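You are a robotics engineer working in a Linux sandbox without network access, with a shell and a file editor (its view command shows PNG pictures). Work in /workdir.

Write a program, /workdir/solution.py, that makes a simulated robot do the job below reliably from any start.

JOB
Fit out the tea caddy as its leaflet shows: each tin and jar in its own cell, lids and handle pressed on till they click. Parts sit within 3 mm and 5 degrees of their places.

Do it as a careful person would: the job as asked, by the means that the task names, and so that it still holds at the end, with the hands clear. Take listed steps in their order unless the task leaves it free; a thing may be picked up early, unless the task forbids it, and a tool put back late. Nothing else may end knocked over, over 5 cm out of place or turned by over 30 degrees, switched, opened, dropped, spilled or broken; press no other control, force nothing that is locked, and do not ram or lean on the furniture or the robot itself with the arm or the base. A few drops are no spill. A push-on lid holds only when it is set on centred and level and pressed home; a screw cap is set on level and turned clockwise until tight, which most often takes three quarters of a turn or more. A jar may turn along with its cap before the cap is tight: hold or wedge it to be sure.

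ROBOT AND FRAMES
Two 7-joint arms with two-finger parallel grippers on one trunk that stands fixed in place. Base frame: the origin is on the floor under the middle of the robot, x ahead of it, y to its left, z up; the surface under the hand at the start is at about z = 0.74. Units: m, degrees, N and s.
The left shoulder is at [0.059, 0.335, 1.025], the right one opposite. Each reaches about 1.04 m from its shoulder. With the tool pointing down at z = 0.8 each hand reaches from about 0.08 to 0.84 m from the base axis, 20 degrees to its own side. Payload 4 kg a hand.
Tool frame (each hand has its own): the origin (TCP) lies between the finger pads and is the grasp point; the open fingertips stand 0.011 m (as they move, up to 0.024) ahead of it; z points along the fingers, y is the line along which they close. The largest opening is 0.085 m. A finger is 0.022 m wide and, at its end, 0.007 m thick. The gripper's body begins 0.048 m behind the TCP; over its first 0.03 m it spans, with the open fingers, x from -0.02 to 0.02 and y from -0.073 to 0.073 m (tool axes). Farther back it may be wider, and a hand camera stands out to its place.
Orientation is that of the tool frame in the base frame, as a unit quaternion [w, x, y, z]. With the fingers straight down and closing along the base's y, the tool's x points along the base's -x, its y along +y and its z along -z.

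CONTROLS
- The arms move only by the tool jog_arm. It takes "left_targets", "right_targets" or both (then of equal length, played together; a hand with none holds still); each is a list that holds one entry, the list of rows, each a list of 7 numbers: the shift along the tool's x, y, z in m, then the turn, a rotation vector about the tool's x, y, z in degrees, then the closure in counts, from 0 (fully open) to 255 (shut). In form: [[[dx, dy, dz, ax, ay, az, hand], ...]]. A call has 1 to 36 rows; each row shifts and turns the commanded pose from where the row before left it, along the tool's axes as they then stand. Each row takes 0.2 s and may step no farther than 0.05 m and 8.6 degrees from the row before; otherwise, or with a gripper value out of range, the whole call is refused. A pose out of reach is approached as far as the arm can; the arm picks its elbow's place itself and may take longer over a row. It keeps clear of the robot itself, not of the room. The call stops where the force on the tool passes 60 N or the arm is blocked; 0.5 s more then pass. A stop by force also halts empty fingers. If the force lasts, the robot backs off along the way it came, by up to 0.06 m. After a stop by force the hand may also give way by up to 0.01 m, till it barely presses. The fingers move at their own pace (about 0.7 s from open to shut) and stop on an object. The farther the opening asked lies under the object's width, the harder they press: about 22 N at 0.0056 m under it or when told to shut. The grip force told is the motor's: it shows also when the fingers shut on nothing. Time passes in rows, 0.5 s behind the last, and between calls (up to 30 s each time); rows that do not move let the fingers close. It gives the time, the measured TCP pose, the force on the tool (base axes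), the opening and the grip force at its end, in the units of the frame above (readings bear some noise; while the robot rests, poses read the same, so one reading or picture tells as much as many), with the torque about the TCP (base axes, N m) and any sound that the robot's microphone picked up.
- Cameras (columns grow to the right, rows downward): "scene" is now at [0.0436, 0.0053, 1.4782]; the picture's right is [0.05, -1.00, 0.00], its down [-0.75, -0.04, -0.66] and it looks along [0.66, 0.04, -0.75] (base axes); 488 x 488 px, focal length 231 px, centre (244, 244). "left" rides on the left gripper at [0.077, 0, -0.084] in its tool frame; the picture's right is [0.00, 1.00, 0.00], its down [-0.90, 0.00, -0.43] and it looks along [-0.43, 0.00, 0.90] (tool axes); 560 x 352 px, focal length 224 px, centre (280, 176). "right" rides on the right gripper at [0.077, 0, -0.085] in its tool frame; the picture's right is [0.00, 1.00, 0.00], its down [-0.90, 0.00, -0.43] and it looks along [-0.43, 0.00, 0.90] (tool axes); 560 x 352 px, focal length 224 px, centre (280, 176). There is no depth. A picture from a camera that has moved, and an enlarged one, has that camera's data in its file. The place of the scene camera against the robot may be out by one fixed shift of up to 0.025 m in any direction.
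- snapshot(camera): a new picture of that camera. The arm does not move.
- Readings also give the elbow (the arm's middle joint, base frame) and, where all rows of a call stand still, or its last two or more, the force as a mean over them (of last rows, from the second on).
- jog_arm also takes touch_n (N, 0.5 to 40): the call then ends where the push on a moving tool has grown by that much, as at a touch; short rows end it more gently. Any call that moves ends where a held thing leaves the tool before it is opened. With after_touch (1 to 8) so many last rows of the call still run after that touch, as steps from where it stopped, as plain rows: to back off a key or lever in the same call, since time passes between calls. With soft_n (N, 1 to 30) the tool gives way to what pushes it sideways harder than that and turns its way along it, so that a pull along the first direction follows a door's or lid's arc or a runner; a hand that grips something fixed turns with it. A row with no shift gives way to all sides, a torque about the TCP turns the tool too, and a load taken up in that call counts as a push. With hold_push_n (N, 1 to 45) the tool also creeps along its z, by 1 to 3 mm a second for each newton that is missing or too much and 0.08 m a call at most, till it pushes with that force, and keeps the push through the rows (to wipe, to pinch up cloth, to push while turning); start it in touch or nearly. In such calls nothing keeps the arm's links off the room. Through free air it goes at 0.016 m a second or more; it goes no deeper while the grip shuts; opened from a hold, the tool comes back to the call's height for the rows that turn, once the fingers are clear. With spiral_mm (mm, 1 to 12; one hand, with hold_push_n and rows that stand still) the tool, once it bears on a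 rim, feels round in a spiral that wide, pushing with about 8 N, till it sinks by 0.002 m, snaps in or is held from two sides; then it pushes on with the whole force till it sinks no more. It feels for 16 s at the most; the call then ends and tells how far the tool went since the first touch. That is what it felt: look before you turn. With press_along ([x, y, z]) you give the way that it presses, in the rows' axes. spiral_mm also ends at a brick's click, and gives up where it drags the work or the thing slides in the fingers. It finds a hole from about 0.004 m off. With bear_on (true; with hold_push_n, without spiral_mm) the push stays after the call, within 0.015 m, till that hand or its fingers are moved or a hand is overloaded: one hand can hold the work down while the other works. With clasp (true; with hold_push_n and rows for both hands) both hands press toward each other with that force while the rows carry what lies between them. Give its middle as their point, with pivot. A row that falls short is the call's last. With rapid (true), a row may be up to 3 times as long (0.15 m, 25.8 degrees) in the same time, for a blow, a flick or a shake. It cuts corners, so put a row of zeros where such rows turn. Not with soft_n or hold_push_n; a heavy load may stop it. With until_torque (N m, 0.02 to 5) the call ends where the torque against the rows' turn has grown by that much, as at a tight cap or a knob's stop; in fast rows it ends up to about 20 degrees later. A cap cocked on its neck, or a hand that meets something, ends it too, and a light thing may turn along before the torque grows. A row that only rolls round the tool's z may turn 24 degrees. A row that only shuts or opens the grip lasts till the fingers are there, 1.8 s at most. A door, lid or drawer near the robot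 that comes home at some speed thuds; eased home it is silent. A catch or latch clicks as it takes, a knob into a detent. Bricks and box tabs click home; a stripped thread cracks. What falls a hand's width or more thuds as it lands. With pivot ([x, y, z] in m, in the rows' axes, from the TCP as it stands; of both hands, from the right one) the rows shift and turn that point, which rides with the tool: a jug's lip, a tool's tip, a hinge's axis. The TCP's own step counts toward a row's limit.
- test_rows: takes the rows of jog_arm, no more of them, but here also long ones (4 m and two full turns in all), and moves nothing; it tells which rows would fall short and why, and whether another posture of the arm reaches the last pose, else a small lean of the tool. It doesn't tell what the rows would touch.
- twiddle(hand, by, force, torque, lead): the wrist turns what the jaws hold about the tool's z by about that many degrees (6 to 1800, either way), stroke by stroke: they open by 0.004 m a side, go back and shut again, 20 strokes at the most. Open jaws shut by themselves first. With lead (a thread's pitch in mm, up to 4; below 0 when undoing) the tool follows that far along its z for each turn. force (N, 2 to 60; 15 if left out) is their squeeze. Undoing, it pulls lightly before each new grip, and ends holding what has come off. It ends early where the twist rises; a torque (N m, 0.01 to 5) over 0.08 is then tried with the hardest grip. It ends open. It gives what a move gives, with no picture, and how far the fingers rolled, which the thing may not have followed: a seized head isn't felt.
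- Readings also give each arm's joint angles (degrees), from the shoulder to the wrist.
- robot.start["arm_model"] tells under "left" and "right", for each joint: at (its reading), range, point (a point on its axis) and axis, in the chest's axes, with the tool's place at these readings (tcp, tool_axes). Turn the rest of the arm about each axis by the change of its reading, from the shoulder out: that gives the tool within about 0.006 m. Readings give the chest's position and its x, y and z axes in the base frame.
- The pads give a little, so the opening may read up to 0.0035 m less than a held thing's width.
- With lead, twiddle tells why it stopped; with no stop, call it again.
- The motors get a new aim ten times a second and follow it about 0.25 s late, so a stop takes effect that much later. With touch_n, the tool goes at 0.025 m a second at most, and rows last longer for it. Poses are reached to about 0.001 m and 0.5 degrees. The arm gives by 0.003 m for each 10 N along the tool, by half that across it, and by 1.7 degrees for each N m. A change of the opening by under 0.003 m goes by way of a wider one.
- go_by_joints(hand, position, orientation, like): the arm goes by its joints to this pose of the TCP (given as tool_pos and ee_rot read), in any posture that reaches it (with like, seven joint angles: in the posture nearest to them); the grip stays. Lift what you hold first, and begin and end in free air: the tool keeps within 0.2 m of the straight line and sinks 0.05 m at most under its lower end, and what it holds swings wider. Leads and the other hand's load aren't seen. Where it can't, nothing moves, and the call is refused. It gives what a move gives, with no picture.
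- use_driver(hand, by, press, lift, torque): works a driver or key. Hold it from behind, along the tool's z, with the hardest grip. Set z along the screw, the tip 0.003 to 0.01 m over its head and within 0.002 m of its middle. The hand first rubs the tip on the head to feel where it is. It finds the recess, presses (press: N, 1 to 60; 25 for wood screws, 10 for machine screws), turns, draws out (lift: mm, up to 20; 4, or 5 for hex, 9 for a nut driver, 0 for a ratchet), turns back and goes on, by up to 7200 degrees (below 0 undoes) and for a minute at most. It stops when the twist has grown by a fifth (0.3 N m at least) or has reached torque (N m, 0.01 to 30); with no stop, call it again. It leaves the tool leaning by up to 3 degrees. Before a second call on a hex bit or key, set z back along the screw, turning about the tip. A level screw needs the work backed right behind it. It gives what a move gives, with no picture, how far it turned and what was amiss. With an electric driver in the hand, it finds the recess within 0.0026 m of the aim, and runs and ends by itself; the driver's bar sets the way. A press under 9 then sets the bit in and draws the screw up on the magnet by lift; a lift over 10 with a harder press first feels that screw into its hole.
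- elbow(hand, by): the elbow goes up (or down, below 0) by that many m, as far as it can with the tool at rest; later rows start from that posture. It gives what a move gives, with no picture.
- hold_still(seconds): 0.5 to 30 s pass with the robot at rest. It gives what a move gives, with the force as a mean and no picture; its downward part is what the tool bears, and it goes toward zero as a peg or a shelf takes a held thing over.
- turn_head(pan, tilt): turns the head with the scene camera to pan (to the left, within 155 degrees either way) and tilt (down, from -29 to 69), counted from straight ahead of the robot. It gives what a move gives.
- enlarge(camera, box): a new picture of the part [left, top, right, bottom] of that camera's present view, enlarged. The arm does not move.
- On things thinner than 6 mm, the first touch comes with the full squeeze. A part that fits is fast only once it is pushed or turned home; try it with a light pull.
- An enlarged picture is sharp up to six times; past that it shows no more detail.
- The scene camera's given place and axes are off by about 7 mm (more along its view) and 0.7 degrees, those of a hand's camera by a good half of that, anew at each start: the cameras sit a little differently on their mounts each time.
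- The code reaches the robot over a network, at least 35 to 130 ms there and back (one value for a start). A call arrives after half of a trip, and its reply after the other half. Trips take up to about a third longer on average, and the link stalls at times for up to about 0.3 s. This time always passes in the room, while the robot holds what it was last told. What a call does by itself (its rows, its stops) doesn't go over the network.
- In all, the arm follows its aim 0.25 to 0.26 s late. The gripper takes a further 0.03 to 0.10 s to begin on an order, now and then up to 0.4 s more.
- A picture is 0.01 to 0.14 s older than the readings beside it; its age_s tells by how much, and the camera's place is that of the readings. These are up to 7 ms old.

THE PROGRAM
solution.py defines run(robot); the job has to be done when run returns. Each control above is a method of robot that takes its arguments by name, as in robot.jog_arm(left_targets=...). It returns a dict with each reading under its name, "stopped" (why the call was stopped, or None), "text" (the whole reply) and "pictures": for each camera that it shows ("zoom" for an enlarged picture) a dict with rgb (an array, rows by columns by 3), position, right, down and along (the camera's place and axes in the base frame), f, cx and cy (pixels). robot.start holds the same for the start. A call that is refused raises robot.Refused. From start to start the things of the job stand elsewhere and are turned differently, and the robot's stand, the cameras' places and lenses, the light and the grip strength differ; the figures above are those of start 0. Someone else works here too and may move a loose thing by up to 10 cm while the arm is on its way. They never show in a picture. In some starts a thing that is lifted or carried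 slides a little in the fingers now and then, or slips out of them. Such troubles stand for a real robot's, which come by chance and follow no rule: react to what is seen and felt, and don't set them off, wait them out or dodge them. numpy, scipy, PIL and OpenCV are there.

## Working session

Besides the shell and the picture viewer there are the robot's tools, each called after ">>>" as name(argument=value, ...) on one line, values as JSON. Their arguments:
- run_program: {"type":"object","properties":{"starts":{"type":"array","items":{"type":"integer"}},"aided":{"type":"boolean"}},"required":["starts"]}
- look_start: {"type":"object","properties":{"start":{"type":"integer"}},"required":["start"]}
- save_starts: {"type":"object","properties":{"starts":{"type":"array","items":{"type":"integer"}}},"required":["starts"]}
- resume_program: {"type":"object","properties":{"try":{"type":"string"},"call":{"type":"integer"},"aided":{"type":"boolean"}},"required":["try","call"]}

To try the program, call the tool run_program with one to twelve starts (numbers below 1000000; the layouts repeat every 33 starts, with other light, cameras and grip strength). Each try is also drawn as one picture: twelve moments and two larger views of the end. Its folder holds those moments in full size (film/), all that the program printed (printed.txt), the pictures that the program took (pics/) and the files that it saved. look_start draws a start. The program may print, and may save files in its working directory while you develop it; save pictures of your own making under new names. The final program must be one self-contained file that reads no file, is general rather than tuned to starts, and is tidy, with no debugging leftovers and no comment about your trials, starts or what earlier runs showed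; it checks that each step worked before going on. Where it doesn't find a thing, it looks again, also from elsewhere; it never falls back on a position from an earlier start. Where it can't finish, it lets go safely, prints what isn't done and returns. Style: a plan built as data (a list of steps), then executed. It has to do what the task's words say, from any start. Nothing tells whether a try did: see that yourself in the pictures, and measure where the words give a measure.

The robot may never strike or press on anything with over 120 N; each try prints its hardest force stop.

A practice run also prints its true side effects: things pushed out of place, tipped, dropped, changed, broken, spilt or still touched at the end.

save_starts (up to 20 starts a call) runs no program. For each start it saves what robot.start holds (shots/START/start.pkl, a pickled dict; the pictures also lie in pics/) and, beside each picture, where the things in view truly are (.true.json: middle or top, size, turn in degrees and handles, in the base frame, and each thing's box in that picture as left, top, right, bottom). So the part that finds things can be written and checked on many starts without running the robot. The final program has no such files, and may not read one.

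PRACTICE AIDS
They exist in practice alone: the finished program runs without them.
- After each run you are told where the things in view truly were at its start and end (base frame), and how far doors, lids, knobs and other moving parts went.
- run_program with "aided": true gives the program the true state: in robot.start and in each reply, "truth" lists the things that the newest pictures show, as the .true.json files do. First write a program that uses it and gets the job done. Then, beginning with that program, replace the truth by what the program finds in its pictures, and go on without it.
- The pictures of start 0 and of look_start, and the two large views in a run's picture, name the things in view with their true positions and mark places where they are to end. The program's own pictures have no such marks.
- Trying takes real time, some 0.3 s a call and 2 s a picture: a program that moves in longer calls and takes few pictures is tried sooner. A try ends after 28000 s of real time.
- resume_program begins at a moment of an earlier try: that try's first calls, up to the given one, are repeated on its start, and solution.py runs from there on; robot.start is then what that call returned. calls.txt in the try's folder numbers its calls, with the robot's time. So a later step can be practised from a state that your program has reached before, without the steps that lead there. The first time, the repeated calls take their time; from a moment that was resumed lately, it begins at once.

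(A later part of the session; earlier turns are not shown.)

```bash
cd /workdir && ls runs/032_start149/pics | tail -90 | tr '\n' ' '; cat mont.py; cat mk.sh; ls dev; cat dev/*.py | head -150
```

```text
456_zoom.json 456_zoom.png 462_zoom.json 462_zoom.png 465_zoom.json 465_zoom.png 469_zoom.json 469_zoom.png 473_right.json 473_right.png 475_zoom.json 475_zoom.png 485_zoom.json 485_zoom.png 486_zoom.json 486_zoom.png 490_zoom.json 490_zoom.png 501_zoom.json 501_zoom.png 502_zoom.json 502_zoom.png 503_zoom.json 503_zoom.png 504_zoom.json 504_zoom.png 505_zoom.json 505_zoom.png 506_zoom.json 506_zoom.png 507_zoom.json 507_zoom.png 508_zoom.json 508_zoom.png 509_zoom.json 509_zoom.png 510_zoom.json 510_zoom.png 511_zoom.json 511_zoom.png 512_zoom.json 512_zoom.png 513_zoom.json 513_zoom.png 514_zoom.json 514_zoom.png 515_zoom.json 515_zoom.png 516_zoom.json 516_zoom.png 517_zoom.json 517_zoom.png 518_zoom.json 518_zoom.png 519_zoom.json 519_zoom.png 520_zoom.json 520_zoom.png 521_zoom.json 521_zoom.png 522_zoom.json 522_zoom.png 523_zoom.json 523_zoom.png 524_zoom.json 524_zoom.png 525_zoom.json 525_zoom.png 527_zoom.json 527_zoom.png 528_zoom.json 528_zoom.png 529_zoom.json 529_zoom.png 530_zoom.json 530_zoom.png 531_zoom.json 531_zoom.png 532_zoom.json 532_zoom.png 533_zoom.json 533_zoom.png 534_zoom.json 534_zoom.png 535_zoom.json 535_zoom.png 536_zoom.json 536_zoom.png 537_zoom.json 537_zoom.png import sys,cv2,numpy as np
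def mont(files,out,cols=2,scale=1.0):
    ims=[cv2.imread(f) if isinstance(f,str) else f for f in files]
    ims=[cv2.resize(i,None,fx=scale,fy=scale,interpolation=cv2.INTER_CUBIC if scale>1 else cv2.INTER_AREA) for i in ims]
    h=max(i.shape[0] for i in ims);w=max(i.shape[1] for i in ims)
    rows=(len(ims)+cols-1)//cols
    M=np.zeros((rows*h,cols*w,3),np.uint8)
    for k,i in enumerate(ims): M[k//cols*h:k//cols*h+i.shape[0],k%cols*w:k%cols*w+i.shape[1]]=i
    cv2.imwrite(out,M)
if __name__=='__main__':
    mont(sys.argv[4:],sys.argv[1],int(sys.argv[2]),float(sys.argv[3]))
#!/bin/sh
cd /workdir; cat src/*.py dev/rec.py $@ > solution.py; python -c "import ast;ast.parse(open('solution.py').read())"; python -m pyflakes solution.py 2>/dev/null | head
_cfg.py
_cut.py
_res.py
drop.py
elb.py
rec.py
x1.py
x2.py
DROP_SHARE=0.35; DROP_ROWS=(3,13)
del PLAN[4:]
RESUME='gASVTDEAAAAAAAB9lCiMB3N0b3BwZWSUTowEdGV4dJRY7QIAAHRpbWVfczogMC4wCmxlZnRfdG9vbF9wb3M6IFswLjUxNTYsIDAuMTcxMywgMS4wMDU5XQpsZWZ0X2VlX3JvdDogWzAuMDAxLCAtMC4wMDEsIDEuMCwgLTAuMDAxXQpsZWZ0X2ZvcmNlOiBbMC44LCAtMC4xLCAwLjBdCmxlZnRfd3Jpc3RfdG9ycXVlOiBbLTAuMDEsIDAuMDMsIDAuMF0KbGVmdF9ncmlwX3dpZHRoOiAwLjA4NTIKbGVmdF9maW5nZXJfZm9yY2U6IDAuMQpsZWZ0X2pvaW50IGFuZ2xlczogWy0xLjMsIDI5LjIsIC0zMy4yLCA4MC4zLCAxNi4xLCA3NS4xLCAxNDcuM10KbGVmdF9lbGJvdzogWzAuMjYwMSwgMC4zMzkzLCAxLjM5NDJdCnJpZ2h0X3Rvb2xfcG9zOiBbMC40ODUsIC0wLjI0NTcsIDEuMDUzOF0KcmlnaHRfZWVfcm90OiBbMC4wLCAwLjAsIDEuMCwgMC4wXQpyaWdodF9mb3JjZTogWy0wLjEsIDAuMCwgMC4wXQpyaWdodF93cmlzdF90b3JxdWU6IFswLjAxLCAtMC4wMSwgMC4wMl0KcmlnaHRfZ3JpcF93aWR0aDogMC4wODU0CnJpZ2h0X2Zpbmdlcl9mb3JjZTogMC4wCnJpZ2h0X2pvaW50IGFuZ2xlczogWy0yNy4zLCAyOC41LCAtNjEuNywgODMuMCwgMjUuMCwgODMuMiwgMTQ1LjZdCnJpZ2h0X2VsYm93OiBbMC4yMjk3LCAtMC40MjU4LCAxLjM5NTFdCmNoZXN0IHBvc2l0aW9uOiBbLTAuMDAwMiwgMC4wMDAxLCAxLjAyNDhdCmNoZXN0IGF4ZXM6IFtbMS4wLCAwLjAwMDQsIDAuMF0sIFstMC4wMDA0LCAxLjAsIDAuMF0sIFswLjAsIDAuMCwgMS4wXV0KaGVhZCBwYW4sIHRpbHQ6IFsyLjEsIDUwLjRdlIwGdGltZV9zlEcAAAAAAAAAAIwNbGVmdF90b29sX3Bvc5RdlChHP+B/y5I6KcdHP8XtKIznA7BHP/AYKpkwvg5ljAtsZWZ0X2VlX3JvdJRdlChHP1BiTdLxqfxHv1BiTdLxqfxHP/AAAAAAAABHv1BiTdLxqfxljApsZWZ0X2ZvcmNllF2UKEc/6ZmZmZmZmke/uZmZmZmZmkcAAAAAAAAAAGWMEWxlZnRfd3Jpc3RfdG9ycXVllF2UKEe/hHrhR64Ue0c/nrhR64UeuEcAAAAAAAAAAGWMD2xlZnRfZ3JpcF93aWR0aJRHP7XPqs2eg+SMEWxlZnRfZmluZ2VyX2ZvcmNllEc/uZmZmZmZmowRbGVmdF9qb2ludCBhbmdsZXOUXZQoR7/0zMzMzMzNR0A9MzMzMzMzR8BAmZmZmZmaR0BUEzMzMzMzR0AwGZmZmZmaR0BSxmZmZmZmR0BiaZmZmZmaZYw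KbGVmdF9lbGJvd5RdlChHP9ClenhsImhHP9W3F1jiGWVHP/ZOpKjBVMpljA5yaWdodF90b29sX3Bvc5RdlChHP98KPXCj1wpHv89zGPxQSBdHP/DcXWOIZZVljAxyaWdodF9lZV9yb3SUXZQoRwAAAAAAAAAARwAAAAAAAAAARz/wAAAAAAAARwAAAAAAAAAAZYwLcmlnaHRfZm9yY2WUXZQoR7+5mZmZmZmaRwAAAAAAAAAARwAAAAAAAAAAZYwScmlnaHRfd3Jpc3RfdG9ycXVllF2UKEc/hHrhR64Ue0e/hHrhR64Ue0c/lHrhR64Ue2WMEHJpZ2h0X2dyaXBfd2lkdGiURz+13MY/FBIGjBJyaWdodF9maW5nZXJfZm9yY2WURwAAAAAAAAAAjBJyaWdodF9qb2ludCBhbmdsZXOUXZQoR8A7TMzMzMzNR0A8gAAAAAAAR8BO2ZmZmZmaR0BUwAAAAAAAR0A5AAAAAAAAR0BUzMzMzMzNR0BiMzMzMzMzZYwLcmlnaHRfZWxib3eUXZQoRz/NZs9B8hLXR7/bQE6kqMFVRz/2UlRgqmTDZYwOY2hlc3QgcG9zaXRpb26UXZQoR78qNuLrHEMtRz8aNuLrHEMtRz/wZZSvTw2EZYwKY2hlc3QgYXhlc5RdlChdlChHP/AAAAAAAABHPzo24uscQy1HAAAAAAAAAABlXZQoR786NuLrHEMtRz/wAAAAAAAARwAAAAAAAAAAZV2UKEcAAAAAAAAAAEcAAAAAAAAAAEc/8AAAAAAAAGVljA5oZWFkIHBhbiwgdGlsdJRdlChHQADMzMzMzM1HQEkzMzMzMzNljAhwaWN0dXJlc5R9lCiMBXNjZW5llH2UKIwIcG9zaXRpb26UjBZudW1weS5fY29yZS5tdWx0aWFycmF5lIwMX3JlY29uc3RydWN0lJOUjAVudW1weZSMB25kYXJyYXmUk5RLAIWUQwFilIeUUpQoSwFLA4WUaDKMBWR0eXBllJOUjAJmOJSJiIeUUpQoSwOMATyUTk5OSv////9K/////0sAdJRiiUMYtoR80LNZpT+srdhfdk9uPyL99nXgnPc/lHSUYowFcmlnaHSUaDFoNEsAhZRoNoeUUpQoSwFLA4WUaD6JQxgzMzMzMzOjP9GRXP5D+u+/AAAAAAAAAACUdJRijARkb3dulGgxaDRLAIWUaDaHlFKUKEsBSwOFlGg+iUMYLNSa5h2n6L/V52or9pedvxpR2ht8YeS/lHSUYowFYWxvbmeUaDFoNEsAhZRoNoeUUpQoSwFLA4WUaD6JQxiR7Xw/NV7kP7dif9k9eZg/l5APejar6L+UdJRijAFmlEdAbpZmZmZmZowCY3iUR0BugAAAAAAAjAJjeZRHQG6AAAAAAACMBWFnZV9zlEc/o3S8an7524wFc2hhcGWUTegBTegBSwOHlHWMBXJpZ2h0lH2UKIwIcG9zaXRpb26UaDFoNEsAhZRoNoeUUpQoSwFLA4WUaD6JQxiMSuoENBHaP9QrZRniWM+/woanV8oy8j+UdJRijAVyaWdodJRoMWg0SwCFlGg2h5RSlChLAUsDhZRoPolDGMWPMXctIV+/AAAAAAAA8D9hMlUwKqlTP5R0lGKMBGRvd26UaDFoNEsAhZRoNoeUUpQoSwFLA4WUaD6JQxg7cM6I0t7sPy9uowG8BVI/fPKwUGua2z+UdJRijAVhbG9uZ5RoMWg0SwCFlGg2h5RSlChLAUsDhZRoPolDGHzysFBrmts/xY8xdy0hXz87cM6I0t7sv5R0lGJoWEdAbAMzMzMzM4wCY3iUR0BxgAAAAAAAjAJjeZRHQGYAAAAAAACMBWFnZV9zlEc/p41P3ztkWmhcTWABTTACSwOHlHWMBGxlZnSUfZQojAhwb3NpdGlvbpRoMWg0SwCFlGg2h5RSlChLAUsDhZRoPolDGKrx0k1iENw/F9nO91PjxT8AkX77OnDxP5R0lGKMBXJpZ2h0lGgxaDRLAIWUaDaHlFKUKEsBSwOFlGg+iUMYLUMc6+I2ar8AAAAAAADwPy1DHOviNiq/lHSUYowEZG93bpRoMWg0SwCFlGg2h5RSlChLAUsDhZRoPolDGCqpE9BE2Ow/4JwRpb3BZz+DwMqhRbbbP5R0lGKMBWFsb25nlGgxaDRLAIWUaDaHlFKUKEsBSwOFlGg+iUMYg8DKoUW22z9hMlUwKqlTPyqpE9BE2Oy/lHSUYmhYR0BsAzMzMzMzjAJjeJRHQHGAAAAAAACMAmN5lEdAZgAAAAAAAIwFYWdlX3OURz+lgQYk3S8baFxNYAFNMAJLA4eUdXWMCWFybV9tb2RlbJR9lChogH2UKIwCYXSUXZQoR7/0zMzMzMzNR0A9NcKPXCj2R8BAmuF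HrhR7R0BUEUeuFHrhR0AwEeuFHrhSR0BSxHrhR64UR0Biao9cKPXDZYwFcmFuZ2WUXZQoXZQoR8Bl4AAAAAAAR0Bl4AAAAAAAZV2UKEfAX4AAAAAAAEdAX4AAAAAAAGVdlChHwGXgAAAAAABHQGXgAAAAAABlXZQoR0AAAAAAAAAAR0BiIAAAAAAAZV2UKEfAZeAAAAAAAEdAZeAAAAAAAGVdlChHwF1AAAAAAABHQF1AAAAAAABlXZQoR8Bl4AAAAAAAR0Bl4AAAAAAAZWWMBXBvaW50lF2UKF2UKEc/rrhR64UeuEc/1R64UeuFH0e/wG9pRGc4HWVdlChHP66rNnoPkJdHP9V3MY/FBIFHAAAAAAAAAABlXZQoRz/EyYXwb2lERz/WBbwBo24vRz/HgDRtxdY5ZV2UKEc/0MY/FBIFvEc/1dLxqfvnbUc/152yLQ5WBGVdlChHP9tzGPxQSBdHP80LDye7L+xHP9RTjvNNahZlXZQoRz/ge7L+xW1dRz/F9v0h/y5JRz/SmTC+De0pZV2UKEc/4H4oJAt4A0c/xenhsImgJ0c/v4N7SiM5wWVljARheGlzlF2UKF2UKEcAAAAAAAAAAEcAAAAAAAAAAEe/8AAAAAAAAGVdlChHv5c+qzZ6D5FHP+/9itq59VpHAAAAAAAAAABlXZQoRz/fOB19v0iARz+Gu5jH4oJBRz/r7sv7FbV0ZV2UKEc/3V6eGwiaAkc/6x3mmtQsPUe/0RnOB19v0mVdlChHP+oPkJa7mMhHv+CvTw2ETQFHv9BOpKjBVMplXZQoRz/hQfIS13MZRz/q8nuy/sVtRz86NuLrHEMtZV2UKEc/ZUyYXwb2lEe/U6kqMFUyYUe/8AAAAAAAAGVljAZzbGlkZXOUXZQoiYmJiYmJiWWMA3RjcJRdlChHP+CBbwBo24xHP8XjU/fO2RdHv5NahYeT3ZhljAl0b29sX2F4ZXOUXZQoXZQoR7/wAAAAAAAAR79G8AaNuLrHR79lTJhfBvaUZV2UKEe/RvAGjbi6x0c/8AAAAAAAAEe/U6kqMFUyYWVdlChHP2VMmF8G9pRHv1OpKjBVMmFHv/AAAAAAAABlZXVoXn2UKGilXZQoR8A7Qo9cKPXDR0A8gAAAAAAAR8BO3Cj1wo9cR0BUvhR64UeuR0A5B64UeuFIR0BUz1wo9cKPR0BiM4UeuFHsZWinXZQoXZQoR8Bl4AAAAAAAR0Bl4AAAAAAAZV2UKEfAX4AAAAAAAEdAX4AAAAAAAGVdlChHwGXgAAAAAABHQGXgAAAAAABlXZQoR0AAAAAAAAAAR0BiIAAAAAAAZV2UKEfAZeAAAAAAAEdAZeAAAAAAAGVdlChHwF1AAAAAAABHQF1AAAAAAABlXZQoR8Bl4AAAAAAAR0Bl4AAAAAAAZWVosF2UKF2UKEc/rrhR64UeuEe/1R64UeuFH0e/wG9pRGc4HWVdlChHP61wo9cKPXFHv9VtXPqs2ehHAAAAAAAAAABlXZQoRz/Ca1Cw8nuzR7/YuscQyylfRz/Hqs2eg+QmZV2UKEc/zXPqs2eg+Ue/21wo9cKPXEc/19Vmz0HyE2VdlChHP9l3MY/FBIFHv9OO801qFh5HP9Zzgdfb9IhlXZQoRz/fBVMmF8G+R7/PgDRtxdY5Rz/VqFh5Pdl/ZV2UKEc/3wVTJhfBvke/z3Zf2K2rn0c/xeANG3F1jmVlaLldlChdlChHAAAAAAAAAABHAAAAAAAAAABHP/AAAAAAAABlXZQoRz/dUYKpkwvhRz/scd5prULERwAAAAAAAAAAZV2UKEe/2yYXwb2lEkc/y/sVtXPqs0e/7B8hLXcxkGVdlChHv94jOcDr7fpHP+jSiM5wOvtHP9rmMfigkC5lXZQoR7/qOinHeaa1R7/h8uSOinHeRz+95prULDyfZV2UKEe/4hIFvAGjbkc/6mjbi6xxDUcAAAAAAAAAAGVdlChHv0bwBo24usdHv0BiTdLxqfxHP/AAAAAAAABlZWjCXZQoiYmJiYmJiWVoxF2UKEc/3wb2lEZzgke/z3Zf2K2rn0c/nZf2K2rn1WVoxl2UKF2UKEe/8AAAAAAAAEc/Gjbi6xxDLUe/RvAGjbi6x2VdlChHPxo24uscQy1HP/AAAAAAAABHP0BiTdLxqfxlXZQoRz9G8AaNuLrHRz9AYk3S8an8R7/wAAAAAAAAZWV1dXV9lCiMDWxlZnRfdG9vbF9wb3OUXZQoRz/m2rn1WbPQRz/bkJa7mMfjRz/uHKwIMSbpZYwLbGVmdF9lZV9yb3SUXZQoRz+tLxqfvnbJRz/ozMzMzMzNRz/kAAAAAAAAR7+xaHKwIMScZYwKbGVmdF9mb3JjZZRdlChHP7mZmZmZmZpHv/GZmZmZmZpHv+A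AAAAAAABljBFsZWZ0X3dyaXN0X3RvcnF1ZZRdlChHAAAAAAAAAABHP564UeuFHrhHv4R64UeuFHtljA9sZWZ0X2dyaXBfd2lkdGiURz+13MY/FBIGjBFsZWZ0X2Zpbmdlcl9mb3JjZZRHAAAAAAAAAACMEWxlZnRfam9pbnQgYW5nbGVzlF2UKEfAHTMzMzMzM0dATtmZmZmZmkdAPWZmZmZmZkdAOmZmZmZmZkfAQUzMzMzMzUdAWQAAAAAAAEfATYAAAAAAAGWMCmxlZnRfZWxib3eUXZQoRz/bZf2K2rn1Rz/YlRgqmTC+Rz/zhLXcxj8UZYwOcmlnaHRfdG9vbF9wb3OUXZQoRz/W7L+xW1c/R7/enhsImgJ1Rz/xGJN0vGp/ZYwMcmlnaHRfZWVfcm90lF2UKEcAAAAAAAAAAEc/67ZFocrAg0e/4AAAAAAAAEe/UGJN0vGp/GWMC3JpZ2h0X2ZvcmNllF2UKEc/4zMzMzMzM0e/yZmZmZmZmke/5mZmZmZmZmWMEnJpZ2h0X3dyaXN0X3RvcnF1ZZRdlChHv5R64UeuFHtHv4R64UeuFHtHP564UeuFHrhljBByaWdodF9ncmlwX3dpZHRolEc/tdzGPxQSBowScmlnaHRfZmluZ2VyX2ZvcmNllEc/uZmZmZmZmowScmlnaHRfam9pbnQgYW5nbGVzlF2UKEfAQoAAAAAAAEdAEAAAAAAAAEfAJgAAAAAAAEdAWJMzMzMzM0c/5mZmZmZmZkdAU3mZmZmZmkfAQRmZmZmZmmWMC3JpZ2h0X2VsYm93lF2UKEc/tGCqZML4OEe/1n752yLQ5Uc/9xfBvaURnWWMD2xlZnRfbWVhbiBmb3JjZZRdlChHv8HrhR64UexHv664UeuFHrhHv8cKPXCj1wpljBByaWdodF9tZWFuIGZvcmNllF2UKEc/seuFHrhR7Ec/qZmZmZmZmke/seuFHrhR7GV1fZQojAV3b3JsZJR9lCiMCHN1cnZleWVklIiMBWNhZGR5lCiMAVSUahABAACMBUNBRERZlGgxaDRLAIWUaDaHlFKUKEsBSwRLBIaUaDuMAmY4lImIh5RSlChLA2g/Tk5OSv////9K/////0sAdJRiiUOAugqW4MjuL79nMhHw///vP/d9GsuDzVU+ftt61KOP4j97LRHw///vv1v0j+DI7i+/S2tYvYPTob4QcpitrF64P9Szk9N406G+Yh6ZmRfxVb4T+//////vP2k8fDoUruc/AAAAAAAAAAAAAAAAAAAAAAAAAAAAAAAAAAAAAAAA8D+UdJRidJSMBHJhY2uUKGoRAQAAah4BAACMBFJBQ0uUaDFoNEsAhZRoNoeUUpQoSwFLBEsEhpRqGQEAAIlDgOsiuwIdIH8/d9cVc8P/77/bXtxY8olXvvQQj79sruc/ftcVc8P/7z/WHbsCHSB/P8MJ/9Kzhms+trT2kjkr2j8hsid7mm9rvlNmAEbe9Fe+4P//////7z9kmbkUCtfnPwAAAAAAAAAAAAAAAAAAAAAAAAAAAAAAAAAAAAAAAPA/lHSUYnSUjAdsZWFmbGV0lChqEQEAAGonAQAAjAdMRUFGTEVUlGgxaDRLAIWUaDaHlFKUKEsBSwRLBIaUahkBAACJQ4BtXAQA+f/vPyb/hel3KmW/z8cRcndScD4dbdicZELtP6bGhel3KmU/S1wEAPn/7z8DlvfRlKR7Pk3VFvFgTbg/889MkbxkcL5FaDH+wpl7vsD//////+8/BCNc1RSu5z8AAAAAAAAAAAAAAAAAAAAAAAAAAAAAAAAAAAAAAADwP5R0lGJ0lIwFdHJheXOUXZQoKGoRAQAAjAR0cmF5lIwEVFJBWZRoMWg0SwCFlGg2h5RSlChLAUsESwSGlGoZAQAAiUOANO//+vf/7z9HpPYmrqdmv/PmZYyH9Za+JLbl+Ptj5D9hafUmrqdmPxHx//r3/+8/VU4dIHqLe74BRJ2lYUvMvy5z3tlh+pY+uy31ym5Kez7D/f/////vP8g+WZAUruc/AAAAAAAAAAAAAAAAAAAAAAAAAAAAAAAAAAAAAAAA8D+UdJRidJQoahEBAABqMgEAAGozAQAAaDFoNEsAhZRoNoeUUpQoSwFLBEsEhpRqGQEAAIlDgDDVIiWJ/+8/kNs8tsbNhT8PaFeTPIyHvhgkg1o3geQ/JIg8tsbNhb8G1SIlif/vP+87CUkMTIw+4+Cecekg2j+GIAOZBNmHPokWmF11C4y+mf7/////7z8BeERcFK7nPwAAAAAAAAAAAAAAAAAAAAAAAAAAAAAAAAAAAAAAAPA/lHSUYnSUZYwFZmVuY2WUjAFTlH2UKIwGZnJhbWVzlGgxaDRLAIWUaDaHlFKUKEsBSwNLBEsEh5RqGQE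AAIlCgAEAAAAAAAAAAPA/AAAAAAAAAAAAAAAAAAAAAK67V6Dqv/A/AAAAAAAAAAAAAAAAAADwPwAAAAAAAAAAAAAAAAAAAAAAAAAAAAAAAAAAAAAAAAAAAAAAAAAA8D+4HoXrUbjyPwAAAAAAAAAAAAAAAAAAAAAAAAAAAAAAAAAAAAAAAPA/AAAAAAAA8D8AAAAAAAAAAAAAAAAAAAAAPX5NyUZP8D8AAAAAAAAAAAAAAAAAAPA/AAAAAAAAAAAmp5w4C/bivwAAAAAAAAAAAAAAAAAAAAAAAAAAAADwP7TIdr6fGvU/AAAAAAAAAAAAAAAAAAAAAAAAAAAAAAAAAAAAAAAA8D8AAAAAAADwPwAAAAAAAAAAAAAAAAAAAADCaZ+BZdThPwAAAAAAAAAAAAAAAAAA8D8AAAAAAAAAALSWMi0Lh+Y/AAAAAAAAAAAAAAAAAAAAAAAAAAAAAPA/uB6F61G48j8AAAAAAAAAAAAAAAAAAAAAAAAAAAAAAAAAAAAAAADwP5R0lGKMBmhhbHZlc5RoMWg0SwCFlGg2h5RSlChLAUsDSwOGlGoZAQAAiUNISOF6FK5HsT8AAAAAAADwP4brUbgehds/VLgehetRuD+0scaO6RPaP5ZDi2zn+9E/wmmfgWXU4T+YmZmZmZmpP4brUbgehds/lHSUYowGcm91bmRzlGgxaDRLAIWUaDaHlFKUKEsBSwOFlGg7jAJiMZSJiIeUUpQoSwOMAXyUTk5OSv////9K/////0sAdJRiiUMDAAAAlHSUYowEd2lyZZRoMWg0SwCFlGg2h5RSlChLAUsASwOGlGoZAQAAiUMAlHSUYnWGlIwFbG9vc2WUXZQoKGoRAQAAjAZoYW5kbGWUjAZIQU5ETEWUaDFoNEsAhZRoNoeUUpQoSwFLBEsEhpRqGQEAAIlDgOsiuwIdIH8/d9cVc8P/77/bXtxY8olXvvQQj79sruc/ftcVc8P/7z/WHbsCHSB/P8MJ/9Kzhms+trT2kjkr2j8hsid7mm9rvlNmAEbe9Fe+4P//////7z9kmbkUCtfnPwAAAAAAAAAAAAAAAAAAAAAAAAAAAAAAAAAAAAAAAPA/lHSUYnSUKGoRAQAAjAVjb2NvYZSMA0pBUpRoMWg0SwCFlGg2h5RSlChLAUsESwSGlGoZAQAAiUOAvRps/f//7z+PH4YbPbAZv8VHFICkUVa+Fp4fMjrC6j+EXIYbPbAZP8AabP3//+8/4aqpSaEhRT5vvBnji5jHv8ZkqaNgUVY+P1kp878iRb78///////vP8dQZ2oUruc/AAAAAAAAAAAAAAAAAAAAAAAAAAAAAAAAAAAAAAAA8D+UdJRidJQoahEBAACMBWhvbmV5lGpzAQAAaDFoNEsAhZRoNoeUUpQoSwFLBEsEhpRqGQEAAIlDgJjGUv7//+8/anID/7y3FL8vRuBpHswjPvUUd2o1Cuw/8W4D/7y3FD+YxlL+///vP69LX0+j6CK+gHgfk3B0178YVBJ5vMsjvh95kNgJ6SI+AAAAAAAA8D/J9IV0FK7nPwAAAAAAAAAAAAAAAAAAAAAAAAAAAAAAAAAAAAAAAPA/lHSUYnSUKGoRAQAAjAlsZW1vbiB0ZWGUjANUSU6UaDFoNEsAhZRoNoeUUpQoSwFLBEsEhpRqGQEAAIlDgDnp7P///+8/I2n7DvZ58b5cHrrw8jxDPhF11bIWk+Y/STX9DvZ58T4w6ez////vP3wJ3nlk3Gq+lh4OmcxPob+WaQ2VfTxDvkxEp7pp3Go+8///////7z9PZOlzFK7nPwAAAAAAAAAAAAAAAAAAAAAAAAAAAAAAAAAAAAAAAPA/lHSUYnSUKGoRAQAAjAlncmVlbiB0ZWGUaoQBAABoMWg0SwCFlGg2h5RSlChLAUsESwSGlGoZAQAAiUOA4xbyRuP/7z9PL9to+m91P8Th/zFI83O++u/wytQQ5z+OJ9to+m91v/sW8kbj/+8/M11kSeg1WT75Dx9n+YC8v8aP/BWo+3M+HmDD7eXKWL7i///////vP2PQ9BIK1+c/AAAAAAAAAAAAAAAAAAAAAAAAAAAAAAAAAAAAAAAA8D+UdJRidJQoahEBAACMBmNvZmZlZZRqcwEAAGgxaDRLAIWUaDaHlFKUKEsBSwRLBIaUahkBAACJQ4AndRf5///vPxboKMzqBiU/XvV4OWJdXL4wWtqm6ffiP/cdKMzqBiW/GXUX+f//7z+W1uDCBMZtPvGMnbg1NdW/Y8LlP9RfXD5QAeugb8VtvvD//////+8/lZFeXQrX5z8AAAAAAAAAAAAAAAAAAAAAAAAAAAAAAAAAAAAAAADwP5R0lGJ0lChqEQEAAIwIbWludCB0ZWGUaoQBAABoMWg0SwCFlGg2h5R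SlChLAUsESwSGlGoZAQAAiUOAzVRq3P//7z9DxqgHdNw3P/zfEzgRCW2+hOCZZPSg5D8X6qcHdNw3v9NUatz//+8/gex7Q3YLbj5TX6zplNrKv+U/qP7dC20+Yh1mUMEIbr7o///////vP6JwZEAK1+c/AAAAAAAAAAAAAAAAAAAAAAAAAAAAAAAAAAAAAAAA8D+UdJRidJQoahEBAACMBXN1Z2FylGpzAQAAaDFoNEsAhZRoNoeUUpQoSwFLBEsEhpRqGQEAAIlDgJFW6P///+8/aJei6hV18z4X8jws6y1ivryDe/NtpNw/ekmd6hV1876SVuj////vP7Frz1zNBmM+zGEmOrC+0L8WYHtPAi5iPghNOEG3BmO+9v//////7z9mXlRoFK7nPwAAAAAAAAAAAAAAAAAAAAAAAAAAAAAAAAAAAAAAAPA/lHSUYnSUKGoRAQAAjAlibGFjayB0ZWGUaoQBAABoMWg0SwCFlGg2h5RSlChLAUsESwSGlGoZAQAAiUOAs8Owt///7z/UMjK2ygFBP3Gn6E/exXe+0KaYdu/74T+0KzK2ygFBv87DsLf//+8/8xlS4zMaID5eeV+h2X/bv+he0DfvxXc+1l0NS0BqH77g///////vP8W3TEkUruc/AAAAAAAAAAAAAAAAAAAAAAAAAAAAAAAAAAAAAAAA8D+UdJRidJQoahEBAACMA2xpZJSMA0xJRJRoMWg0SwCFlGg2h5RSlChLAUsESwSGlGoZAQAAiUOAZMj8////7z8raryB4LLcvuDQPtUgokG+C26UFjc83T9SfbuB4LLcPmHI/P///+8/RPcS0Vb4M74MTRwYLKu7P8VFd08lokE+G6CmAEf4Mz7////////vP0xAEIEUruc/AAAAAAAAAAAAAAAAAAAAAAAAAAAAAAAAAAAAAAAA8D+UdJRidJQoahEBAABqtAEAAGq1AQAAaDFoNEsAhZRoNoeUUpQoSwFLBEsEhpRqGQEAAIlDgMjUIDrQ/+8/MpBJxaOle7+KhfyGBN5evna0TBQfWds/oJBJxaOlez/O1CA60P/vP6hOI+nPMDE+j/9oAd0nw78kRHxcadZePmj4vRMPBjK++v//////7z+hWBibFK7nPwAAAAAAAAAAAAAAAAAAAAAAAAAAAAAAAAAAAAAAAPA/lHSUYnSUKGoRAQAAarQBAABqtQEAAGgxaDRLAIWUaDaHlFKUKEsBSwRLBIaUahkBAACJQ4Dt///////vPzQy8RlydXE+EYcoWJBC4T0nc04ESurhP/yMvRlydXG+7v//////7z/vwZPMJIolvr6xysLPWdC/zrhD0pFC4b1nmX3LJIolPgAAAAAAAPA/cAlubQrX5z8AAAAAAAAAAAAAAAAAAAAAAAAAAAAAAAAAAAAAAADwP5R0lGJ0lChqEQEAAGq0AQAAarUBAABoMWg0SwCFlGg2h5RSlChLAUsESwSGlGoZAQAAiUOACnL+////7z8fN9+9D/PTPpvYnk1BLkm+q9cfY+rL4T+qKt+9D/PTvgZy/v///+8/Z52bkoyAOD5kPGcXz9K9v42RLx9FLkk+1VjV33yAOL4BAAAAAADwP7OivmcK1+c/AAAAAAAAAAAAAAAAAAAAAAAAAAAAAAAAAAAAAAAA8D+UdJRidJQoahEBAACMDGxvbmcgZGl2aWRlcpSMDExPTkdfRElWSURFUpRoMWg0SwCFlGg2h5RSlChLAUsESwSGlGoZAQAAiUOA58uNI3tzir8/Yk59OCroP/E3Cwc0+eS/tD4qk8L65T++E3PGS//vv6nBeKy+/oa/7bvSVTa4ez8s96SpjZTaP4wVyjy0a2K/ae00NXX55D8dY8mD4CroPwxttu2H1uc/AAAAAAAAAAAAAAAAAAAAAAAAAAAAAAAAAAAAAAAA8D+UdJRidJRljAZzZWF0ZWSUXZQoKGoRAQAAjA1zaG9ydCBkaXZpZGVylIwNU0hPUlRfRElWSURFUpRoMWg0SwCFlGg2h5RSlChLAUsESwSGlGoZAQAAiUOAZzIR8P//7z+OE5bgyO4vP/d9GsuDzVU+3O2V+cGP4j8v/Y/gyO4vv3stEfD//+8/S2tYvYPTob4GXdwmprzDP2wemZkX8VW+1LOT03jToT4T+//////vP5PfbtD//+c/AAAAAAAAAAAAAAAAAAAAAAAAAAAAAAAAAAAAAAAA8D+UdJRidJQoahEBAABq3QEAAGreAQAAaDFoNEsAhZRoNoeUUpQoSwFLBEsEhpRqGQEAAIlDgGcyEfD//+8/jhOW4MjuLz/3fRrLg81VPtTDltSjj+I/L/2P4MjuL797LRHw///vP0trWL2D06G+mSXHlqxeuD9sHpmZF/FVvtSzk9N406E+E/v////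/7z+u9Jq////nPwAAAAAAAAAAAAAAAAAAAAAAAAAAAAAAAAAAAAAAAPA/lHSUYnSUKGoRAQAAat0BAABq3gEAAGgxaDRLAIWUaDaHlFKUKEsBSwRLBIaUahkBAACJQ4BnMhHw///vP44TluDI7i8/930ay4PNVT7PmZevhY/iPy/9j+DI7i+/ey0R8P//7z9La1i9g9Ohvk8iq78ZiKI/bB6ZmRfxVb7Us5PTeNOhPhP7/////+8/ygnHrv//5z8AAAAAAAAAAAAAAAAAAAAAAAAAAAAAAAAAAAAAAADwP5R0lGJ0lGWMBGxvc3SUXZSMBWZpbmRzlF2UKGgxaDRLAIWUaDaHlFKUKEsBSwOFlGoZAQAAiUMYwisYx0fC6j8UQ9W7ip7Hv3mt4Jzx0ug/lHSUYmgxaDRLAIWUaDaHlFKUKEsBSwOFlGoZAQAAiUMYXAeyxEML7D9KIYlfZ3fXv83ohaTx0ug/lHSUYmgxaDRLAIWUaDaHlFKUKEsBSwOFlGoZAQAAiUMYGYEPtaqU5j8WsJVQUzyhv29N30IMAuk/lHSUYmgxaDRLAIWUaDaHlFKUKEsBSwOFlGoZAQAAiUMYwIjGLRUR5z8MhPc6qIy8v24NcOUBK+k/lHSUYmgxaDRLAIWUaDaHlFKUKEsBSwOFlGoZAQAAiUMYNzEmPvL74j+51SBnRDzVv/WTWpDn++g/lHSUYmgxaDRLAIWUaDaHlFKUKEsBSwOFlGoZAQAAiUMYCgvtOjig5D/Siy99bdzKvxugcBACK+k/lHSUYmgxaDRLAIWUaDaHlFKUKEsBSwOFlGoZAQAAiUMY+pQCg+Gh3D8panPDvrzQvyQ0457x0ug/lHSUYmgxaDRLAIWUaDaHlFKUKEsBSwOFlGoZAQAAiUMYVDNGTaH44T9/2A5GG4HbvwPJFxsMAuk/lHSUYmgxaDRLAIWUaDaHlFKUKEsBSwOFlGoZAQAAiUMYJI1JG7o73T8YSjXT/a67PyPTj9tW7Oc/lHSUYmgxaDRLAIWUaDaHlFKUKEsBSwOFlGoZAQAAiUMYE6Efy+BY2z+G5pNybSDDvwElnfJW7Oc/lHSUYmgxaDRLAIWUaDaHlFKUKEsBSwOFlGoZAQAAiUMYAVKSL9fq4T8aDnr9clrQv3f0ZMlMFeg/lHSUYmgxaDRLAIWUaDaHlFKUKEsBSwOFlGoZAQAAiUMYFxo+oxbM4T+wtIM8fs+9v7ZnQMNMFeg/lHSUYmgxaDRLAIWUaDaHlFKUKEsBSwOFlGoZAQAAiUMY40QSzI5c4z9W2tsf5F3WP4QUmI5Agug/lHSUYmgxaDRLAIWUaDaHlFKUKEsBSwOFlGoZAQAAiUMY9FcV5dZH4z/ClZR6DtndP4rovu2n9ug/lHSUYmgxaDRLAIWUaDaHlFKUKEsBSwOFlGoZAQAAiUMYA+a2tOmP5T/4SGuFwpbaP6bG1FqmUeg/lHSUYmV1jARjYW1zlF2UKGgxaDRLAIWUaDaHlFKUKEsBSwRLBIaUahkBAACJQ4BxaBX38v/vP5CO8F3aAFi/aENqinpFaj9VBupkNBhSvw9V6JMEsFc/HkQsA9j/7z/MiPBvWJd4P+8tWhf/ume/CSBP4MtXar8mmRzPcZJ4v1E7e2vP/+8/SKGLWUg/Vb8AAAAAAAAAAAAAAAAAAAAAAAAAAAAAAAAAAAAAAADwP5R0lGJoMWg0SwCFlGg2h5RSlChLAUsDhZRoO4wCZjSUiYiHlFKUKEsDaD9OTk5K/////0r/////SwB0lGKJQwzZQkFDeP0wQ5zwEUOUdJRihpRoMWg0SwCFlGg2h5RSlChLAUsESwSGlGoZAQAAiUOAV4PnsPr/7z8+kz1XGRNVv1B2O3uLP16/N8o4OGqMaT/nVxRjxxVVP49LeyP+/+8/nFjmU/2aNj81B+B0ipJjP9FGR1KtPV4/pEs5J9bCNr9wPBtN/P/vP73CsIbb8nK/AAAAAAAAAAAAAAAAAAAAAAAAAAAAAAAAAAAAAAAA8D+UdJRiaDFoNEsAhZRoNoeUUpQoSwFLA4WUamACAACJQwxGfEdDMIA8Qzc5G0OUdJRihpRoMWg0SwCFlGg2h5RSlChLAUsESwSGlGoZAQAAiUOAUZBMENv/7z8gLSeDppJUP+2v8Nt7wnc/kndOE/CCgr8NfpJvHGtUv55EOpf7/+8/Dep0tEKuWr90CpHZTVn9PsQgyXudxHe/lX7lvtGPWj+MGa3v2f/vP6ySeH+9UZ8/AAAAAAAAAAAAAAAAAAAAAAAAAAAAAAAAAAAAAAAA8D+UdJRiaDFoNEsAhZRoNoeUUpQoSwFLA4WUamACAACJQwwzmEhD/Uk0Q/XHE0OUdJRihpRljARhcm1zlF2UKChoMWg0SwCFlGg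2h5RSlChLAUsESwSGlGoZAQAAiUOAcX1Xprenyj/2zqs+FEfvP3qSjqR0QqK/BEkStxHd5j/3wHB4PsvuP+5SZfzrCsu/qOiRI0brxb9Qk2zWVozbP8U5g7GAY8a/wdOSVIH4VT8iGZmxtIHvvwCpU/qzG+4/AAAAAAAAAAAAAAAAAAAAAAAAAAAAAAAAAAAAAAAA8D+UdJRiSwBOfZQojARjb3N0lEdAFBIFvAGjb4wFZnJhbWWUaDFoNEsAhZRoNoeUUpQoSwFLBEsEhpRqGQEAAIlDgERErqHj6eE/4TLCyamnKLw9pNsLHYTqP4HkhiH3lJy/y8oVx4ZngLy9///////vv98GsMxAgn+8f3sx0jrgMDwgpNsLHYTqPwgU/VFNLDo8V0SuoePp4b+7a6za8ZyjPwAAAAAAAAAAAAAAAAAAAAAAAAAAAAAAAAAAAAAAAPA/lHSUYowFcGluY2iUaDFoNEsAhZRoNoeUUpQoSwFLA4WUahkBAACJQxgAAAAAAAAAAAAAAAAAAAAABoz4NJQjoT+UdJRijAV3aWR0aJRHP3Jul41P3zuMB29wZW5pbmeURz+SbpeNT987jAVkZXB0aJRHP3iTdLxqfvqMBHJvb22URz9AYk3S8an8dV2UdJQoaDFoNEsAhZRoNoeUUpQoSwFLBEsEhpRqGQEAAIlDgCdp+22d/98/MpWmupO26782q4PP2GBcv5wzorQ3+NY/MpWmupO267973Y7Rpf/fv/PHM/97YlA/sVBrmnec3r82q4PP2GBcv/PHM/97YlA/10U2zvv/77/Sb18HzhnxPwAAAAAAAAAAAAAAAAAAAAAAAAAAAAAAAAAAAAAAAPA/lHSUYksATk5dlHSUZYwEZG9uZZR9lChLAEsASwFLAUsCSwJ1dYeULg=='

# ---- development: let parts fall on purpose
DROP_PARTS=None; DROP_ROWS=(5,24); DROP_SHARE=1.0; SKIP=()
_rng=None; _due={}; _dropped=set(); _cur=[None]
_targets=Arm.targets; _follow=Arm.follow; _pick=Handler.pick
def pick(self,thing,grasp):
    global _rng
    if _rng is None: _rng=np.random.default_rng(int(abs(self.rig.robot.start['right_tool_pos'][0])*1e4)+int(self.world.caddy.frame[0,3]*1e6))
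    _pick(self,thing,grasp); _due.clear()
    if _cur[0] not in _dropped and (DROP_PARTS is None or _cur[0] in DROP_PARTS) and _rng.random()<DROP_SHARE:
        _due[grasp.arm]=int(_rng.integers(*DROP_ROWS))
Handler.pick=pick
def follow(self,way,**o):
    self._inject=None
    if self in _due and self.held and not o and len(way)<=37:
        n=len(way)-1
        if _due[self]<n:
            k=_due.pop(self); _dropped.add(_cur[0]); log('   DROP',self.held.name,'foot',(way[k]@self.hold.frame)[:3,3]*1000)
            cut=way[:k+4]; cut=cut+[cut[-1]]*(k+4-len(cut)); self._inject=k
            self.rig.call('jog_arm',**self.targets(cut)); self._inject=None; self.aim=self.pose
            return _follow(self,[self.aim]*2)
        _due[self]-=n
    elif o: _due.pop(self,None)
    return _follow(self,way,**o)
def targets(self,way):
    t=_targets(self,way); k=getattr(self,'_inject',None)
    if k is not None:
        for row in t[self.side+'_targets'][0][k:]: row[6]=int(np.interp(self.hold.width+.012,[0,0.0185,0.049,0.0686,FULL_OPENING],[255,200,110,50,0]))
    return t
Arm.follow=follow; Arm.targets=targets
def _run(robot):
    f=Fitter(robot); attempts=f.attempts; troubled=False; failed=[]
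    for k in SKIP: f.done[PLAN[k]]=None
    while f.pending():
        step=f.pending()[0]; k=_cur[0]=PLAN.index(step); attempts[step]+=1
        if attempts[step]>5 or (step.onto and f.base(step) is f.world.caddy):
            log('!! GIVE UP',k,step); failed.append(k); f.done[step]=None
            if not f.world.first_scene: break
            try:
                f.withdraw()
                if any(a.held for a in f.rig.arms): break
            except Exception: log(_tb.format_exc())
            f.world.lost.clear(); continue
        try:
            if not f.world.first_scene: f.world.survey()
            elif troubled: f.recover()
            troubled=False; f.carry_out(step)
        except Trouble as t: print(f'{step}: {t}'); troubled=True
    f.withdraw(); print('FAILED',failed)

def run(robot):
    import builtins
    rig=Rig(robot)
    def show(tag,arm,r=None): builtins.print(tag,arm.side,rig.readings['time_s'],arm.read('tool_pos'),arm.read('elbow'),arm.read('joint angles'),(r or {}).get('stopped'),[ (k,str(v)[:90]) for k,v in (r or {}).items() if not k.startswith(('left_','right_','chest','head','time_s','text','pictures','stopped'))])
    for arm,like in ((rig.right,[29.9, 40.4, 97.9, 86.6, -40.6, 97.6, 4.1]),(rig.left,[28.8, 29.8, 81.9, 86.0, -29.5, 89.4, -7.7])):
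        arm.cross(arm.rest); show('rest',arm)
        for mode in ('elbow','joints'):
            r=rig.call("go_by_joints", hand=arm.side, position=arm.rest[:3, 3].tolist(), like=like,orientation=np.roll(Rotation.from_matrix(arm.rest[:3, :3]).as_quat(), 1).tolist()); show('swivel',arm,r)
            if mode=='elbow':
                r=rig.call('elbow',hand=arm.side,by=0.2); show('elbow',arm,r)
                r=rig.call('elbow',hand=arm.side,by=0.2); show('elbow',arm,r)
            else:
                arm.go_by_joints(arm.rest); show('joints',arm)


# ---- development wrapper
import pickle, time as _time, os as _os, traceback as _tb, builtins as _b
LOG=open('log.txt','w')
np.set_printoptions(precision=1,suppress=True,linewidth=200)
def log(*a): _b.print(*a,file=LOG,flush=True)
def print(*a):
    log('PRINT',*a); e=__import__('sys').exc_info()[1]
    if e is not None and not isinstance(e,Trouble): log(_tb.format_exc())
class Recorder:
    def __init__(s,robot):
        s.robot=robot; s.start=robot.start; s.Refused=robot.Refused; s.n=0; s.f=open('calls.pkl','wb'); s.dump('start',{},robot.start); s.truth=None; s.t=0
    def dump(s,name,kw,r):
        if isinstance(r,dict):
            r=dict(r); r['pictures']={k:{a:b for a,b in v.items() if a!='rgb'} for k,v in (r.get('pictures') or {}).items()}
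        pickle.dump((s.n,name,kw,r),s.f); s.f.flush()
    def __getattr__(s,name):
        def f(**kw):
            s.n+=1
            try: r=getattr(s.robot,name)(**kw)
            except s.Refused as e:
                s.dump(name,kw,str(e)); log(s.n,name,'REFUSED',e); raise
            s.truth=r.get('truth') or s.truth; s.t=r.get('time_s',s.t)
            s.dump(name,kw,r); describe(s.n,name,kw,r); return r
        return f
def describe(n,name,kw,r):
    side='left' if 'left_targets' in kw else 'right' if 'right_targets' in kw else kw.get('hand')
    extra={k:str(v)[:150] for k,v in r.items() if not k.startswith(('left_','right_','chest','head','time_s','text','pictures','truth','left joints','right joints','stopped','stops')) and v and 'of its own' not in k}
    opt={k:v for k,v in kw.items() if k in('touch_n','hold_push_n','camera','soft_n')}
    if name=='test_rows':
        if any('short' in k for k in extra): log(n,name,extra)
    elif side: log(n,r.get('time_s'),name[:3],side[0],len(kw.get(side+'_targets',[[]])[0]),opt or '',r[side+'_tool_pos'],'F',r[side+'_force'],'w',r[side+'_grip_width'],(r['stopped'] or '')[28:70],extra or '')
    else: log(n,name,opt,extra or '')
REC=None
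def vs_truth(t):
    tr=[x for x in (REC.truth or []) if isinstance(x,dict) and (t.name in x['name'])and 'centre' in x]
    if not tr or t.frame is None: return ''
    x=min(tr,key=lambda x:norm(x['centre']-t.middle))
    return f"err {(t.middle-x['centre'])*1000} yaw {0 if t.kind.bands else wrap(2*(bearing(t.frame[:,0])-x['yaw']))/2:.1f} lean {lean(t.frame):.1f}/{x['tilt']}"
_measure=World.measure
_support=support; SUP=[]
def support(*a,**k):
    r=_support(*a,**k); SUP.append(round(float(r),2)); return r
def measure(self,thing,pictures,*a,**k):
    f=thing.frame; m=thing.middle; SUP.clear(); r=_measure(self,thing,pictures,*a,**k)
    held=any(arm.held is thing for arm in self.rig.arms)
    log('   M','held' if held else '',thing.name,r,SUP,'d',(thing.middle-m)*1000,turn_vector(thing.frame@inv(f)),vs_truth(thing)); return r
World.measure=measure
def logged(name):
    old=getattr(World,name)
    def f(self,*a,**k):
        before=list(self.lost); t0=_time.process_time(); old(self,*a,**k)
        if before: log('   D',name,[(t.name,(t.middle*1000).round().tolist(),round(lean(t.frame)),vs_truth(t)) for t in before if t not in self.lost],'lost',[t.name for t in self.lost],'cpu',round(_time.process_time()-t0))
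    setattr(World,name,f)
logged('detect'); logged('detect_fallen')
_ex=World.examine
def examine(self,guess):
    log('   EXAMINE',guess.name,guess.middle*1000,round(lean(guess.frame)),vs_truth(guess)); SUP.clear(); r=_ex(self,guess); log('   EXAMINED',*((r.middle*1000,round(lean(r.frame)),vs_truth(r)) if r else ('None',)),'cpu',round(_time.process_time())); return r
World.examine=examine
def hlog(name):
    old=getattr(Handler,name)
    def f(self,*a):
        g=a[-1]; t=inv(g.hold.frame); log('   >>',name,g.arm.side,'cost',round(g.cost,1),'pinch',g.hold.pinch*1000,'tool z in part',t[:3,2].round(2).tolist(),'at',g.tool[:3,3]*1000,'cpu',round(_time.process_time())); return old(self,*a)
    setattr(Handler,name,f)
for _n in ('pick','put_down','hand_over'): hlog(_n)
KINDS=dict(RACK=RACK,LEAFLET=LEAFLET,CADDY=CADDY,HANDLE=HANDLE,TRAY=TRAY,SHORT_DIVIDER=SHORT_DIVIDER,LONG_DIVIDER=LONG_DIVIDER,TIN=TIN,LIDDED_TIN=LIDDED_TIN,JAR=JAR,LID=LID)
def freeze(x):
    if isinstance(x,Thing): return ('T',x.name,next(k for k,v in KINDS.items() if v is x.kind),x.frame)
    if isinstance(x,Solids): return ('S',vars(x))
    return [freeze(y) for y in x] if isinstance(x,list) else x
def thaw(x):
    if isinstance(x,tuple) and x[0]=='T': return Thing(x[1],KINDS[x[2]],x[3])
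    if isinstance(x,tuple) and x[0]=='S': return Solids(**x[1])
    return [thaw(y) for y in x] if isinstance(x,list) else x
def save_state(f):
    st=dict(world={k:freeze(v) for k,v in vars(f.world).items() if k not in('rig','head_turns','first_scene')},cams=[(c.correction,c.white) for c in (f.rig.left.camera,f.rig.right.camera,f.rig.head)],arms=[(a.aim,a.closure,freeze(a.held),a.hold and vars(a.hold),a.way_out) for a in f.rig.arms],done={PLAN.index(s):t and f.world.seated.index(t) for s,t in f.done.items()})
    pickle.dump(st,open(f'state{REC.n}.pkl','wb'))
_carry=Fitter.carry_out
def carry(self,step):
    k=[s is step for s in PLAN].index(True); save_state(self); log(f'== STEP {k} {step.part} call {REC.n} t {REC.t} cpu {_time.process_time():.0f}'); return _carry(self,step)
Fitter.carry_out=carry
_rec=Fitter.recover
def recover(self):
```

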